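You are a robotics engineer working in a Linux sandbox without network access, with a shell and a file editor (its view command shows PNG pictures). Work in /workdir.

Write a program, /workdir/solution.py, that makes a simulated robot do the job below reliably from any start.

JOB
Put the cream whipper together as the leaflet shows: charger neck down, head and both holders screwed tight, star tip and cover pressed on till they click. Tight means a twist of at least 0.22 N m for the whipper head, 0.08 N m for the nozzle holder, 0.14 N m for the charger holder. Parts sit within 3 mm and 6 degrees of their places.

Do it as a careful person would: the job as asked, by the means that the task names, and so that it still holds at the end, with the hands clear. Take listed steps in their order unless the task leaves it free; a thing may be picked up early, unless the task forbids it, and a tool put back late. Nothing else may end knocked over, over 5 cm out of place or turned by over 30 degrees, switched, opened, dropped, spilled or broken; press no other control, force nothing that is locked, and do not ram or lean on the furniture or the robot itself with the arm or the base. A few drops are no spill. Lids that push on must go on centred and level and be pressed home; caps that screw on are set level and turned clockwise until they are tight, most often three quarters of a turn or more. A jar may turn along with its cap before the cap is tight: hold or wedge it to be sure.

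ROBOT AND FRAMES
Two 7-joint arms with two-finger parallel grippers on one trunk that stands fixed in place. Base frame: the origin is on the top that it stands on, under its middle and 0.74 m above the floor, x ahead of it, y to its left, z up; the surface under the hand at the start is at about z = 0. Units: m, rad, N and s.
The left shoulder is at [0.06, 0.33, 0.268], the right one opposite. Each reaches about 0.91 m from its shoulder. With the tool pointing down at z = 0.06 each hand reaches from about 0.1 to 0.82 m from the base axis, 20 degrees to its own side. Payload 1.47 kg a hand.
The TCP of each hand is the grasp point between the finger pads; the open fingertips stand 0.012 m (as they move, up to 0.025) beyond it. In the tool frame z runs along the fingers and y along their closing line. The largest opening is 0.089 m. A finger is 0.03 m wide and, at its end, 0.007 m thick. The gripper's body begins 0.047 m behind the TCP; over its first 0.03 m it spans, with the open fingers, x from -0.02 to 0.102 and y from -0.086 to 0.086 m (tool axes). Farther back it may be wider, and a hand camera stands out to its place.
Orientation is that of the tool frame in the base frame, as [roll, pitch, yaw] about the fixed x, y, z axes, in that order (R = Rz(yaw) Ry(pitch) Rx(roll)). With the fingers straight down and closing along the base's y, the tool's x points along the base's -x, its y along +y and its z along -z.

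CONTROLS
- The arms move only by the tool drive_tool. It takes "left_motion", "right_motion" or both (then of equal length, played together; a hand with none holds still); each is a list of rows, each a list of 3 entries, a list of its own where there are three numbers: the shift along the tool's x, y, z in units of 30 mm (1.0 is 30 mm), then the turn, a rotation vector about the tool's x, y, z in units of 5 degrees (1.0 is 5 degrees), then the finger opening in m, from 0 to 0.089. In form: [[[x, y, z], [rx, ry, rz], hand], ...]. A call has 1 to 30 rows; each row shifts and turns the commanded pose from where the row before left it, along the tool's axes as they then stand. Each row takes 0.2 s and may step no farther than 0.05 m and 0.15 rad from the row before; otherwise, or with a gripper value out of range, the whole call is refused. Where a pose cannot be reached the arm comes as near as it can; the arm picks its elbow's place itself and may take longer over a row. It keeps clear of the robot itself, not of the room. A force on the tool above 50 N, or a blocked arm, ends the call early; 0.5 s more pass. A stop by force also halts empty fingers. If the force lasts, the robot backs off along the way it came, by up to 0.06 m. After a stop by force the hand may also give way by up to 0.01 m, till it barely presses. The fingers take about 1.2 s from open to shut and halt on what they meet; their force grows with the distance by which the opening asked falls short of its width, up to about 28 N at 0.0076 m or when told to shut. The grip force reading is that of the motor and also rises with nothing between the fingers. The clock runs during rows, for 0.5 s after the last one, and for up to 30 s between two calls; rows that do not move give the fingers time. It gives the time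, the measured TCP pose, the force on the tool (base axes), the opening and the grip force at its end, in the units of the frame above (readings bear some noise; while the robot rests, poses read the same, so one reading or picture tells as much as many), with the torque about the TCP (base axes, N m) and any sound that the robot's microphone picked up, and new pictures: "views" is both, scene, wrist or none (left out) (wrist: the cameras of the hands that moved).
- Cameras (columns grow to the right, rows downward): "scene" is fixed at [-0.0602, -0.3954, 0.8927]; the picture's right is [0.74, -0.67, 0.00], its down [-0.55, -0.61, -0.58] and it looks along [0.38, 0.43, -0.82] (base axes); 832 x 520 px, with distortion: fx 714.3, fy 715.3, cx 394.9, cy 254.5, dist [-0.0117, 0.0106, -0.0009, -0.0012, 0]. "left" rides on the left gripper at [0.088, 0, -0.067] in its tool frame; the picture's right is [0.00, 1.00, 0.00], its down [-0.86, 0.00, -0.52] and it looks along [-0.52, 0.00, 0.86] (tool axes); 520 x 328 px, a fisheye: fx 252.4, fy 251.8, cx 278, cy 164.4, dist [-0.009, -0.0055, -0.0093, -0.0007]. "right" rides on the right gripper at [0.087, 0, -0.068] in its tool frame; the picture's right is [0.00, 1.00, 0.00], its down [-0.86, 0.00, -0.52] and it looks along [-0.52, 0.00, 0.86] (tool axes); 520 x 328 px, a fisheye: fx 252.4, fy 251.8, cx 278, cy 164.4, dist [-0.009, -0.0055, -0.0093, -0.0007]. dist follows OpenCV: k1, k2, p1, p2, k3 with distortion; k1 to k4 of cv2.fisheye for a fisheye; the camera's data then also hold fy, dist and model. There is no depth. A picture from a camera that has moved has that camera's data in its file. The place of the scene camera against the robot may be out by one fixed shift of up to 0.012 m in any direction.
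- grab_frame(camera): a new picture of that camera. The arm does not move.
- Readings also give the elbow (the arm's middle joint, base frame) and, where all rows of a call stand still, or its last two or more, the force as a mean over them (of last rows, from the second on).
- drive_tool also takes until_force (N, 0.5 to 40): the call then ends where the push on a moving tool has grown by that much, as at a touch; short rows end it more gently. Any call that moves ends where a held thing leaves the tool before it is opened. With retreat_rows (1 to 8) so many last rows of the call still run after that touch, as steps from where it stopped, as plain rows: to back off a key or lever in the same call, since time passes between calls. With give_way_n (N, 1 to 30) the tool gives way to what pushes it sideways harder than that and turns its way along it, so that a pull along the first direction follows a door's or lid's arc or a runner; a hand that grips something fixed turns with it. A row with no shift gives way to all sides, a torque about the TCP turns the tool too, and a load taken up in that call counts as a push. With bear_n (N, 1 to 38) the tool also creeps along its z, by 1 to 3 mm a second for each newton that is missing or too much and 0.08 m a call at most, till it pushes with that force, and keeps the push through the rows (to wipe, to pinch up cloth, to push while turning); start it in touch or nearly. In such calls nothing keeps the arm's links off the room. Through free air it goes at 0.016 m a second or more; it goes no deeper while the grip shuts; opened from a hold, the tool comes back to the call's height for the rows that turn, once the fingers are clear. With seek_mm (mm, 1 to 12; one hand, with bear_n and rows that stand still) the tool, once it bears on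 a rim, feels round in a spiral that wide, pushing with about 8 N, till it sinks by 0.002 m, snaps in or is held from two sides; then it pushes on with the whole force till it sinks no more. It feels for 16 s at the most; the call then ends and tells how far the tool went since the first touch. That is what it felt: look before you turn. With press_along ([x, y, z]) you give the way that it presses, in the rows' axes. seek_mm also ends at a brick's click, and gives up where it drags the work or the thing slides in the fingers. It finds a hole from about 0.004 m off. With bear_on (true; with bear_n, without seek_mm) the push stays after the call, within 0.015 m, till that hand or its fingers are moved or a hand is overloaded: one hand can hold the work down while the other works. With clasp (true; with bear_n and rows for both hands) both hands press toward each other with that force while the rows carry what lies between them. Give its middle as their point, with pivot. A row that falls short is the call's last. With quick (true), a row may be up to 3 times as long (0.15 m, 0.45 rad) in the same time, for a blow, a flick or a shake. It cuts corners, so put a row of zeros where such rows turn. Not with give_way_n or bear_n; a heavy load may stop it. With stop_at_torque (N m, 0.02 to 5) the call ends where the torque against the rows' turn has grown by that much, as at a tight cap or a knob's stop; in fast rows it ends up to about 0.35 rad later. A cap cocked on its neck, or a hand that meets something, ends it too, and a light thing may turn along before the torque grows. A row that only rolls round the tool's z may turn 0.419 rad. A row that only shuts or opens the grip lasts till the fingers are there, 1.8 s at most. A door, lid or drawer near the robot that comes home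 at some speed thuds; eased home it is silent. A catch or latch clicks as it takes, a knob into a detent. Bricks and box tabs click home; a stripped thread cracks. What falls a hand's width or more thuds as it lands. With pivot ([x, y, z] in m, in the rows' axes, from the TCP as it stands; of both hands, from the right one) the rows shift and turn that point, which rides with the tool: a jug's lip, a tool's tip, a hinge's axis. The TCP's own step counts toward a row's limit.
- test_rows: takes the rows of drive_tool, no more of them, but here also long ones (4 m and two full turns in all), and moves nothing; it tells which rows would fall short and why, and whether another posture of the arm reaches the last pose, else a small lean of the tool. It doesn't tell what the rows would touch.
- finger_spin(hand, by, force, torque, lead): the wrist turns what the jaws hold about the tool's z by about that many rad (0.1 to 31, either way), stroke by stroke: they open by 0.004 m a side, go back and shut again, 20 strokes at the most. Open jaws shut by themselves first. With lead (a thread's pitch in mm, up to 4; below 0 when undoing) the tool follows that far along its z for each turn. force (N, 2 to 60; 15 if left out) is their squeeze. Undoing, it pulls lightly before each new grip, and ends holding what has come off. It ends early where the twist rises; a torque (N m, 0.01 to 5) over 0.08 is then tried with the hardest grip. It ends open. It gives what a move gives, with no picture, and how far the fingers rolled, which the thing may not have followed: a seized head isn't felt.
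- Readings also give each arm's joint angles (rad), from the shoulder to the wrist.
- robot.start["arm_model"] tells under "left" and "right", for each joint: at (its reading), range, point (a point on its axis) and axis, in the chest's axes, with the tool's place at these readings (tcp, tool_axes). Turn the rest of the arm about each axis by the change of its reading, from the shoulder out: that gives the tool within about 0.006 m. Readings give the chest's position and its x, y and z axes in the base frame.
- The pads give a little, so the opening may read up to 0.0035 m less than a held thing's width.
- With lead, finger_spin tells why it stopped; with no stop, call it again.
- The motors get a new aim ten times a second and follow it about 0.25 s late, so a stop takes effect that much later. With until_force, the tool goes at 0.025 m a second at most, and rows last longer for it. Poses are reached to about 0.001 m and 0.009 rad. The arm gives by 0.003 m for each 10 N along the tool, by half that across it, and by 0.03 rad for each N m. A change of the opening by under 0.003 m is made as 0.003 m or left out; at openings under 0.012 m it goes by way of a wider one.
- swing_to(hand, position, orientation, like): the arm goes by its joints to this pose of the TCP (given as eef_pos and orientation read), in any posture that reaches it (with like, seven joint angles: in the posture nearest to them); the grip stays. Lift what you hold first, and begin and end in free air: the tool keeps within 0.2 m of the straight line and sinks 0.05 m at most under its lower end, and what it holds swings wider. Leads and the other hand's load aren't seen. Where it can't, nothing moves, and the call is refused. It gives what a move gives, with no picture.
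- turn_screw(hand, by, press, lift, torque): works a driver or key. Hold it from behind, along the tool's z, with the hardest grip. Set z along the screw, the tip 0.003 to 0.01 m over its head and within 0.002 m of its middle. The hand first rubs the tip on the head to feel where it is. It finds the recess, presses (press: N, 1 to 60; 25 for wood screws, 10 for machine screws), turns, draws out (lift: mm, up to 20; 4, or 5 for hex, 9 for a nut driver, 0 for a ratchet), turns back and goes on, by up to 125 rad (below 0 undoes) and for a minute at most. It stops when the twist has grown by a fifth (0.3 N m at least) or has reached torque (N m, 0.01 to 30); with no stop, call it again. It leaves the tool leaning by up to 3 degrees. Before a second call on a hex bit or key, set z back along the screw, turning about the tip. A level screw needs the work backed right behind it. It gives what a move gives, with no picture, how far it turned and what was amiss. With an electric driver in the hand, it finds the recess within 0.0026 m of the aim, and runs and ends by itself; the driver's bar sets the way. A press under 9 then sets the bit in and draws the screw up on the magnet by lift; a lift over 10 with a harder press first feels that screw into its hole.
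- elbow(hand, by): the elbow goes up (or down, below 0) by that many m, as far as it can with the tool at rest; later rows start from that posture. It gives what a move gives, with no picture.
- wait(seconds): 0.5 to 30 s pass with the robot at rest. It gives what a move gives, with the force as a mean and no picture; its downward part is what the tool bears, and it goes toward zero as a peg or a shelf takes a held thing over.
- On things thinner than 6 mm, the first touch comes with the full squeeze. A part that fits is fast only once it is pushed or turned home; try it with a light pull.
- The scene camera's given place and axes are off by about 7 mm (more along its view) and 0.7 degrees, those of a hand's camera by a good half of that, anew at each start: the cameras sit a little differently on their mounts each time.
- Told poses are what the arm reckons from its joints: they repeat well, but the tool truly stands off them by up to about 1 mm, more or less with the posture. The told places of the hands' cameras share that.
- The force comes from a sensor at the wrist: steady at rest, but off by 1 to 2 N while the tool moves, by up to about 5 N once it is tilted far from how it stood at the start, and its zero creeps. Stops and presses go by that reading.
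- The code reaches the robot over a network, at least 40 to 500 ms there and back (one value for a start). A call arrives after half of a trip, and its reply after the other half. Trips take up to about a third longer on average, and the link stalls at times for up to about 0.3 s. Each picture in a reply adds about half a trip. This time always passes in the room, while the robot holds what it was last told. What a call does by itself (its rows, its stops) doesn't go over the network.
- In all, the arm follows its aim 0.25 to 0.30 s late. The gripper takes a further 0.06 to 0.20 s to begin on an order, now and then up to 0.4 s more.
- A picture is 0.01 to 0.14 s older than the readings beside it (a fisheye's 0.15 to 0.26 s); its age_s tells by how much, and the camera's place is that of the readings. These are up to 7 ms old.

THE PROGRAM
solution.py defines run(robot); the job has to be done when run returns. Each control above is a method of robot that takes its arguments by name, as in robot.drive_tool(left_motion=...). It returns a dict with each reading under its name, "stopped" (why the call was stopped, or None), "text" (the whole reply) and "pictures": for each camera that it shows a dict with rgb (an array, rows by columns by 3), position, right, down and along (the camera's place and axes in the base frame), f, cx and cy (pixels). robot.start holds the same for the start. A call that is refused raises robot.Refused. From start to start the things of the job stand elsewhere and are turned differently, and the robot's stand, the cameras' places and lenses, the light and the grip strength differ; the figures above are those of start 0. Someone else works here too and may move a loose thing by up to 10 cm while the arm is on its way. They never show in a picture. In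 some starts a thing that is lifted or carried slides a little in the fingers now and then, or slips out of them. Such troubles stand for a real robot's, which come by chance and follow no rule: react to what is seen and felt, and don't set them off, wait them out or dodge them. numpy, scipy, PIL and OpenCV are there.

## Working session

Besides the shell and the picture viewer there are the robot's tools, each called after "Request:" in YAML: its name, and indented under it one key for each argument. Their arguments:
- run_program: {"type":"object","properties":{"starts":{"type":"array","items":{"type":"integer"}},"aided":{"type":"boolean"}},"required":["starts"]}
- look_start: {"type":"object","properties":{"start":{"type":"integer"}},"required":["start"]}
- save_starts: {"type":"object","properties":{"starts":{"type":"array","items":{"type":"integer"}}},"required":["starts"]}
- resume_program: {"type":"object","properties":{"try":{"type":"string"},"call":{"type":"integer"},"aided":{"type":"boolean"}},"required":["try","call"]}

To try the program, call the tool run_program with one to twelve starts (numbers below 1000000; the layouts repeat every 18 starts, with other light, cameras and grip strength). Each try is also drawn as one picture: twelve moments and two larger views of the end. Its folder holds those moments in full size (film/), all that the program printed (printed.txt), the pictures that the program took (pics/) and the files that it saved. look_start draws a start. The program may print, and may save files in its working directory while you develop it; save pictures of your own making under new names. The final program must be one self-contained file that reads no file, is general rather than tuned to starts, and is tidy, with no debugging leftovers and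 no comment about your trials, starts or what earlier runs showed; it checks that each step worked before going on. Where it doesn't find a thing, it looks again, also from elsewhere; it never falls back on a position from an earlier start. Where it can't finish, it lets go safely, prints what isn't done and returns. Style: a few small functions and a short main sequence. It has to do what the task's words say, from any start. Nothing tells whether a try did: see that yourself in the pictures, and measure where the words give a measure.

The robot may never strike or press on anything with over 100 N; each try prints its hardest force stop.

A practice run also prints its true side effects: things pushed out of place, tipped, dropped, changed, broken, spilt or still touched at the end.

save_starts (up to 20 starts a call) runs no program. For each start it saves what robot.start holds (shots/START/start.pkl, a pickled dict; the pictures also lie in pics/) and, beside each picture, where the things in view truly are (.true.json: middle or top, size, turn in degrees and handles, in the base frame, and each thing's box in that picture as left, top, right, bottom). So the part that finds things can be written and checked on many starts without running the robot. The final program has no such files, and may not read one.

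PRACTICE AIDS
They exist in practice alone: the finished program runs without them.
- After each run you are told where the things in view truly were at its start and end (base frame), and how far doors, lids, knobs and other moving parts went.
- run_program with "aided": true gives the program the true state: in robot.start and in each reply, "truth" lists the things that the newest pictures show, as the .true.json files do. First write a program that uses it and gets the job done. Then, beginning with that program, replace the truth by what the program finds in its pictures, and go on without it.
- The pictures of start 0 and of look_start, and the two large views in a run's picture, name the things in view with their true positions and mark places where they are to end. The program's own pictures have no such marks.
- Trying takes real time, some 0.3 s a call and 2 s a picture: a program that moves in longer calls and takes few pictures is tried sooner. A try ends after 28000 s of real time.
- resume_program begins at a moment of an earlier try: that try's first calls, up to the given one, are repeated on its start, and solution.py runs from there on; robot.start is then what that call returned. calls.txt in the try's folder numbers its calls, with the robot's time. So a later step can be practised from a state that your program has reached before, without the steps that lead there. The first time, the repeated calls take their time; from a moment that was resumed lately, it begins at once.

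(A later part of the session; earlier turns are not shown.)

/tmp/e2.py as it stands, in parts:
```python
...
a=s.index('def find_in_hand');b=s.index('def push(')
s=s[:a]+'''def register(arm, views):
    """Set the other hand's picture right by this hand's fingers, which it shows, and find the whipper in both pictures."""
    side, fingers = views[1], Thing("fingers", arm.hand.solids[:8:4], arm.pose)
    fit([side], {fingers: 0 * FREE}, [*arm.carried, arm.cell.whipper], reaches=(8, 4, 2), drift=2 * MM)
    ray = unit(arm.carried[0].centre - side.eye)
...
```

Request:
run_program:
  starts: [3035,3036,3037,3038,3039,3040]
  aided: false

```text
start 3035: the program ran to its end; ended at 1744 s after 966 calls; force stops 0; side effects: none; picture: runs/099_start3035/film.png
truly, at the start (base frame, m): whipper bottle middle [0.329, -0.098, 0.059], turned -96.0 degrees; grip sleeve middle [0.336, 0.048, 0.032], turned -63.0 degrees; measuring tube middle [0.326, 0.151, 0.034], turned 85.0 degrees; gasket middle [0.42, 0.18, 0.022], turned 90.0 degrees; valve piston middle [0.342, -0.241, 0.028], turned -11.0 degrees; cream charger middle [0.442, -0.142, 0.009], turned 178.0 degrees; whipper head middle [0.514, 0.223, 0.033], turned -134.0 degrees; nozzle holder middle [0.465, -0.337, 0.02], turned 144.0 degrees; charger holder middle [0.356, -0.28, 0.024], turned 3.0 degrees; star tip middle [0.307, -0.256, 0.017], turned 83.0 degrees; tip cover middle [0.341, -0.331, 0.019], turned -174.0 degrees; drying board middle [0.365, 0.13, 0.012], turned -90.0 degrees; drying board middle [0.339, -0.27, 0.019], turned -93.0 degrees; leaflet middle [0.62, -0.087, 0.133], turned -89.0 degrees
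truly, at the end (base frame, m): whipper bottle middle [0.327, -0.095, 0.059], turned -98.0 degrees; grip sleeve middle [0.327, -0.095, 0.034], turned -88.0 degrees; whipper head middle [0.323, -0.105, 0.135], turned 155.0 degrees; nozzle holder middle [0.343, -0.103, 0.173], turned -66.0 degrees; charger holder middle [0.314, -0.089, 0.182], turned 122.0 degrees; star tip middle [0.343, -0.103, 0.202], turned -127.0 degrees; tip cover middle [0.343, -0.103, 0.211], turned -56.0 degrees; drying board middle [0.339, -0.27, 0.019], turned -93.0 degrees
The whipper is put together.

start 3036: the program ran to its end; ended at 1499 s after 932 calls; force stops 0; side effects: none; picture: runs/099_start3036/film.png
truly, at the start (base frame, m): whipper bottle middle [0.271, -0.025, 0.059], turned -99.0 degrees; grip sleeve middle [0.295, 0.172, 0.032], turned -80.0 degrees; measuring tube middle [0.497, 0.256, 0.019], turned 90.0 degrees; gasket middle [0.368, 0.246, 0.022], turned 91.0 degrees; valve piston middle [0.428, -0.257, 0.028], turned 2.0 degrees; cream charger middle [0.181, -0.153, 0.042], turned 134.0 degrees; whipper head middle [0.404, 0.084, 0.035], turned 79.0 degrees; nozzle holder middle [0.174, -0.263, 0.021], turned 166.0 degrees; charger holder middle [0.404, -0.156, 0.024], turned 108.0 degrees; star tip middle [0.368, -0.291, 0.008], turned -86.0 degrees; tip cover middle [0.276, -0.318, 0.01], turned -107.0 degrees; leaflet middle [0.568, -0.011, 0.133], turned -89.0 degrees; drying board middle [0.314, 0.195, 0.012], turned -89.0 degrees; drying board middle [0.298, -0.188, 0.019], turned -84.0 degrees
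truly, at the end (base frame, m): whipper bottle middle [0.267, -0.023, 0.059], turned -100.0 degrees; grip sleeve middle [0.267, -0.023, 0.034], turned -95.0 degrees; whipper head middle [0.263, -0.032, 0.135], turned 157.0 degrees; nozzle holder middle [0.283, -0.03, 0.173], turned 59.0 degrees; charger holder middle [0.254, -0.017, 0.182], turned -20.0 degrees; star tip middle [0.283, -0.03, 0.202], turned -114.0 degrees; tip cover middle [0.283, -0.03, 0.211], turned -105.0 degrees
The whipper is put together.

start 3037: the program ran to its end; ended at 2082 s after 1077 calls; force stops 0; side effects: none; picture: runs/099_start3037/film.png
truly, at the start (base frame, m): whipper bottle middle [0.268, -0.051, 0.059], turned -93.0 degrees; grip sleeve middle [0.379, 0.149, 0.032], turned -99.0 degrees; measuring tube middle [0.172, 0.259, 0.034], turned -125.0 degrees; gasket middle [0.349, 0.239, 0.022], turned 87.0 degrees; valve piston middle [0.35, -0.297, 0.028], turned 75.0 degrees; cream charger middle [0.388, -0.229, 0.042], turned -50.0 degrees; whipper head middle [0.439, 0.279, 0.035], turned -177.0 degrees; nozzle holder middle [0.395, -0.294, 0.021], turned 112.0 degrees; charger holder middle [0.232, -0.254, 0.024], turned 169.0 degrees; star tip middle [0.157, -0.253, 0.008], turned -162.0 degrees; tip cover middle [0.263, -0.177, 0.019], turned -2.0 degrees; leaflet middle [0.578, -0.029, 0.133], turned -90.0 degrees; drying board middle [0.313, -0.215, 0.019], turned -84.0 degrees; drying board middle [0.292, 0.191, 0.012], turned -93.0 degrees
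truly, at the end (base frame, m): whipper bottle middle [0.269, -0.052, 0.059], turned -94.0 degrees; grip sleeve middle [0.269, -0.052, 0.034], turned -127.0 degrees; whipper head middle [0.267, -0.063, 0.135], turned 171.0 degrees; nozzle holder middle [0.286, -0.055, 0.173], turned -64.0 degrees; charger holder middle [0.255, -0.05, 0.182], turned 2.0 degrees; star tip middle [0.286, -0.055, 0.202], turned 76.0 degrees; tip cover middle [0.286, -0.055, 0.211], turned 3.0 degrees
Trouble with the star tip: the right arm finds no free way.
Trouble with the star tip: the right arm finds no free way.
The whipper is put together.

start 3038: the program ran to its end; ended at 814 s after 454 calls; force stops 0; side effects: none; picture: runs/099_start3038/film.png
truly, at the start (base frame, m): whipper bottle middle [0.332, -0.131, 0.059], turned -103.0 degrees; grip sleeve middle [0.249, 0.029, 0.032], turned -155.0 degrees; measuring tube middle [0.268, 0.17, 0.034], turned -143.0 degrees; gasket middle [0.418, 0.136, 0.022], turned 89.0 degrees; valve piston middle [0.44, -0.235, 0.028], turned 125.0 degrees; cream charger middle [0.389, -0.208, 0.033], turned 3.0 degrees; whipper head middle [0.463, 0.055, 0.038], turned 4.0 degrees; nozzle holder middle [0.27, -0.304, 0.021], turned -117.0 degrees; charger holder middle [0.466, -0.308, 0.024], turned 28.0 degrees; star tip middle [0.543, -0.348, 0.008], turned 178.0 degrees; tip cover middle [0.506, -0.197, 0.015], turned 64.0 degrees; drying board middle [0.365, -0.32, 0.019], turned -90.0 degrees; drying board middle [0.363, 0.087, 0.012], turned -91.0 degrees; leaflet middle [0.632, -0.108, 0.133], turned -90.0 degrees
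truly, at the end (base frame, m): whipper bottle middle [0.332, -0.131, 0.059], turned -103.0 degrees; grip sleeve middle [0.332, -0.131, 0.034], turned -136.0 degrees; measuring tube middle [0.332, -0.131, 0.108], turned -178.0 degrees; gasket middle [0.426, 0.133, 0.021], turned 95.0 degrees; valve piston middle [0.44, -0.235, 0.028], turned 125.0 degrees; cream charger middle [0.389, -0.208, 0.033], turned 3.0 degrees; whipper head middle [0.463, 0.055, 0.038], turned 4.0 degrees; nozzle holder middle [0.27, -0.304, 0.021], turned -117.0 degrees; charger holder middle [0.466, -0.308, 0.024], turned 28.0 degrees; star tip middle [0.543, -0.348, 0.008], turned 178.0 degrees; tip cover middle [0.506, -0.197, 0.015], turned 64.0 degrees; drying board middle [0.365, -0.32, 0.019], turned -90.0 degrees
Trouble with the gasket: the fingers did not close well on the gasket.
Trouble with the gasket: the fingers did not close well on the gasket.
Trouble with the gasket: the fingers did not close well on the gasket.
Trouble with the gasket: the fingers did not close well on the gasket.
Trouble with the gasket: the fingers did not close well on the gasket.
Trouble with the gasket: the fingers did not close well on the gasket.
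Trouble with the gasket: the fingers did not close well on the gasket.
Trouble with the gasket: the gasket slipped out of the fingers.
Stopped, since the gasket could not be fitted. Still to be fitted: gasket, head, piston, nozzle holder, charger, charger holder, star tip, cover.

start 3039: the program ran to its end; ended at 2398 s after 1485 calls; force stops 0; side effects: none; picture: runs/099_start3039/film.png
truly, at the start (base frame, m): whipper bottle middle [0.206, 0.007, 0.059], turned -60.0 degrees; grip sleeve middle [0.118, 0.206, 0.029], turned -83.0 degrees; measuring tube middle [0.285, 0.364, 0.019], turned 156.0 degrees; gasket middle [0.32, 0.28, 0.022], turned 90.0 degrees; valve piston middle [0.267, -0.251, 0.028], turned -109.0 degrees; cream charger middle [0.306, -0.086, 0.042], turned 116.0 degrees; whipper head middle [0.376, 0.195, 0.038], turned 161.0 degrees; nozzle holder middle [0.339, -0.2, 0.02], turned 5.0 degrees; charger holder middle [0.133, -0.091, 0.024], turned -3.0 degrees; star tip middle [0.157, -0.245, 0.017], turned 168.0 degrees; tip cover middle [0.372, -0.163, 0.019], turned -25.0 degrees; drying board middle [0.265, 0.23, 0.012], turned -90.0 degrees; leaflet middle [0.53, 0.03, 0.133], turned -90.0 degrees; drying board middle [0.265, -0.17, 0.019], turned -90.0 degrees
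truly, at the end (base frame, m): whipper bottle middle [0.204, 0.032, 0.059], turned -57.0 degrees; grip sleeve middle [0.204, 0.031, 0.034], turned -43.0 degrees; whipper head middle [0.202, 0.022, 0.135], turned 170.0 degrees; nozzle holder middle [0.221, 0.029, 0.173], turned -23.0 degrees; charger holder middle [0.189, 0.034, 0.182], turned 10.0 degrees; tip cover middle [0.221, 0.029, 0.211], turned 13.0 degrees
Trouble with the gasket: the gasket has not gone home.
Trouble with the gasket: the gasket has not gone home.
Trouble with the gasket: the gasket has not gone home.
Trouble with the gasket: the gasket has not gone home.
Trouble with the head: stopped (left hand): the held thing left the tool; the commanded pose is now the measured one.
The whipper is put together.

start 3040: the program ran to its end; ended at 1767 s after 1072 calls; force stops 0; side effects: none; picture: runs/099_start3040/film.png
truly, at the start (base frame, m): whipper bottle middle [0.226, -0.05, 0.059], turned -88.0 degrees; grip sleeve middle [0.16, 0.119, 0.032], turned 140.0 degrees; measuring tube middle [0.157, 0.268, 0.034], turned -74.0 degrees; gasket middle [0.328, 0.205, 0.022], turned 84.0 degrees; valve piston middle [0.372, -0.182, 0.028], turned -98.0 degrees; cream charger middle [0.4, -0.314, 0.042], turned -39.0 degrees; whipper head middle [0.374, 0.084, 0.038], turned -20.0 degrees; nozzle holder middle [0.244, -0.196, 0.021], turned -14.0 degrees; charger holder middle [0.281, -0.082, 0.015], turned 98.0 degrees; star tip middle [0.321, -0.265, 0.017], turned 81.0 degrees; tip cover middle [0.403, -0.214, 0.019], turned -71.0 degrees; leaflet middle [0.53, -0.02, 0.133], turned -90.0 degrees; drying board middle [0.271, -0.225, 0.019], turned -86.0 degrees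; drying board middle [0.268, 0.161, 0.012], turned -96.0 degrees
truly, at the end (base frame, m): whipper bottle middle [0.227, -0.051, 0.059], turned -89.0 degrees; grip sleeve middle [0.227, -0.05, 0.034], turned 154.0 degrees; whipper head middle [0.228, -0.061, 0.135], turned -173.0 degrees; nozzle holder middle [0.244, -0.049, 0.173], turned 57.0 degrees; charger holder middle [0.213, -0.053, 0.182], turned -116.0 degrees; star tip middle [0.244, -0.049, 0.202], turned -125.0 degrees; tip cover middle [0.244, -0.049, 0.211], turned -115.0 degrees
Trouble with the gasket: the gasket has not gone home.
The whipper is put together.
```

```bash
cd /workdir; cmp solution.py runs/099_start3040/solution.py && echo same; timeout 40 python - <<'E'
import glob,os,cv2,numpy as np
ims=[]
for r in ['094_start3031','094_start3032','094_start3033','094_start3034','099_start3035','099_start3036','099_start3037','099_start3039','099_start3040']:
    P=sorted(glob.glob(f'runs/{r}/pics/*.png'),key=lambda f:int(os.path.basename(f).split('_')[0]))
    ims.append((r,P[-2]))
P=sorted(glob.glob('runs/099_start3038/pics/*.png'),key=lambda f:int(os.path.basename(f).split('_')[0]))
ims+=[('3038',f) for f in (P[-9],P[-3],P[-1])]
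out=[]
for r,f in ims:
    im=cv2.resize(cv2.imread(f)[:,110:430],None,fx=1.5,fy=1.5);cv2.putText(im,r[-4:]+' '+os.path.basename(f)[:-4],(4,20),0,0.7,(0,255,255),2);out.append(im)
cv2.imwrite('v/a.png',np.vstack([np.hstack(out[k:k+4]) for k in (0,4,8)]))
E
```

```text
same
```

View /workdir/v/a.png

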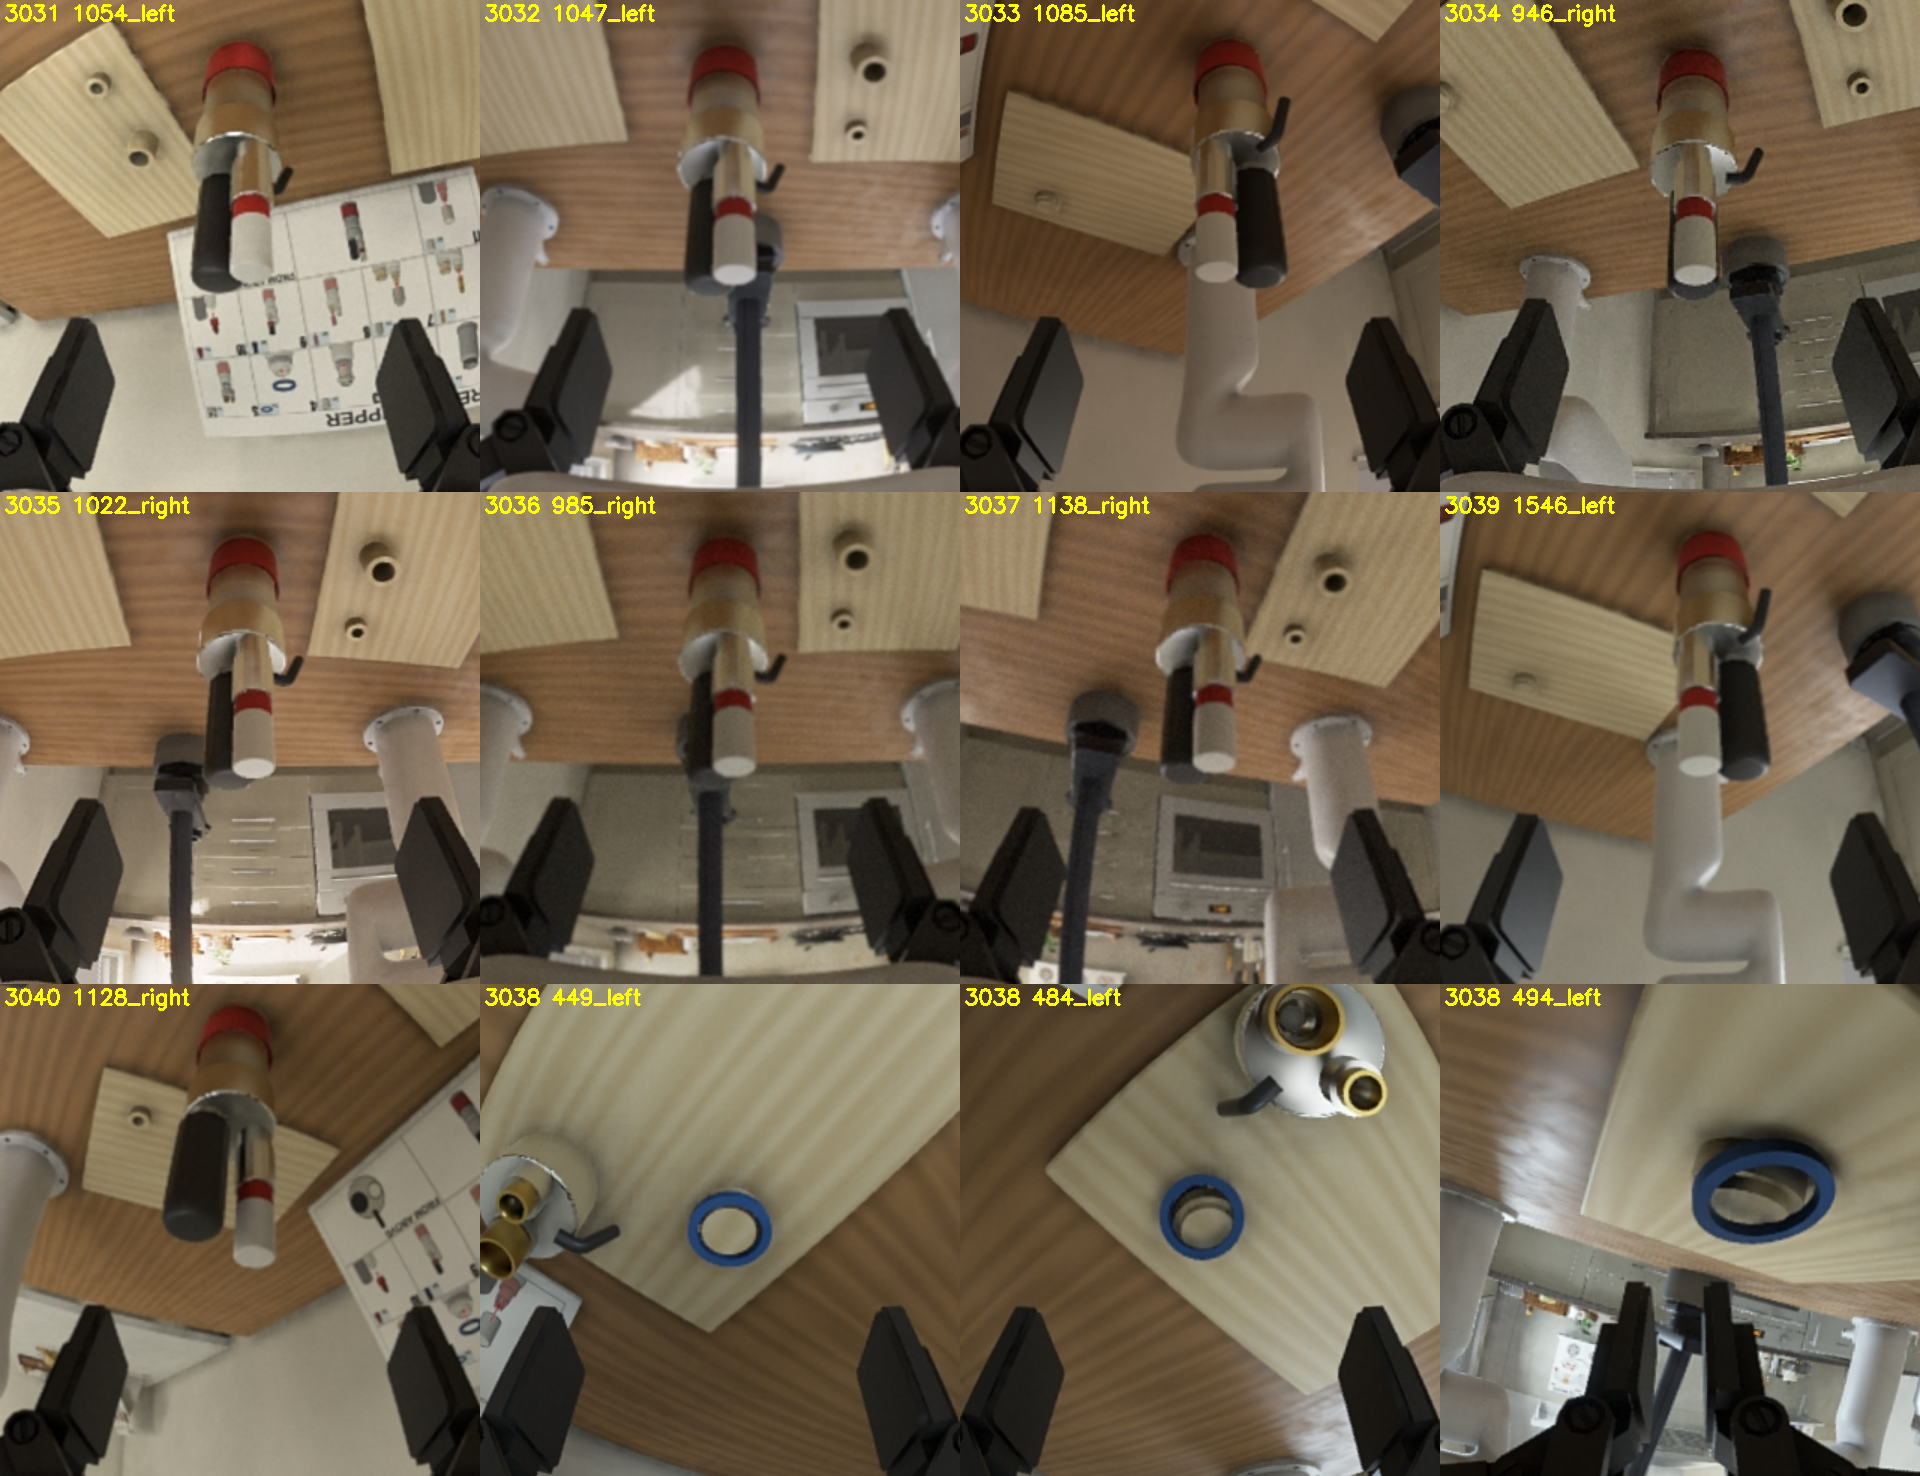

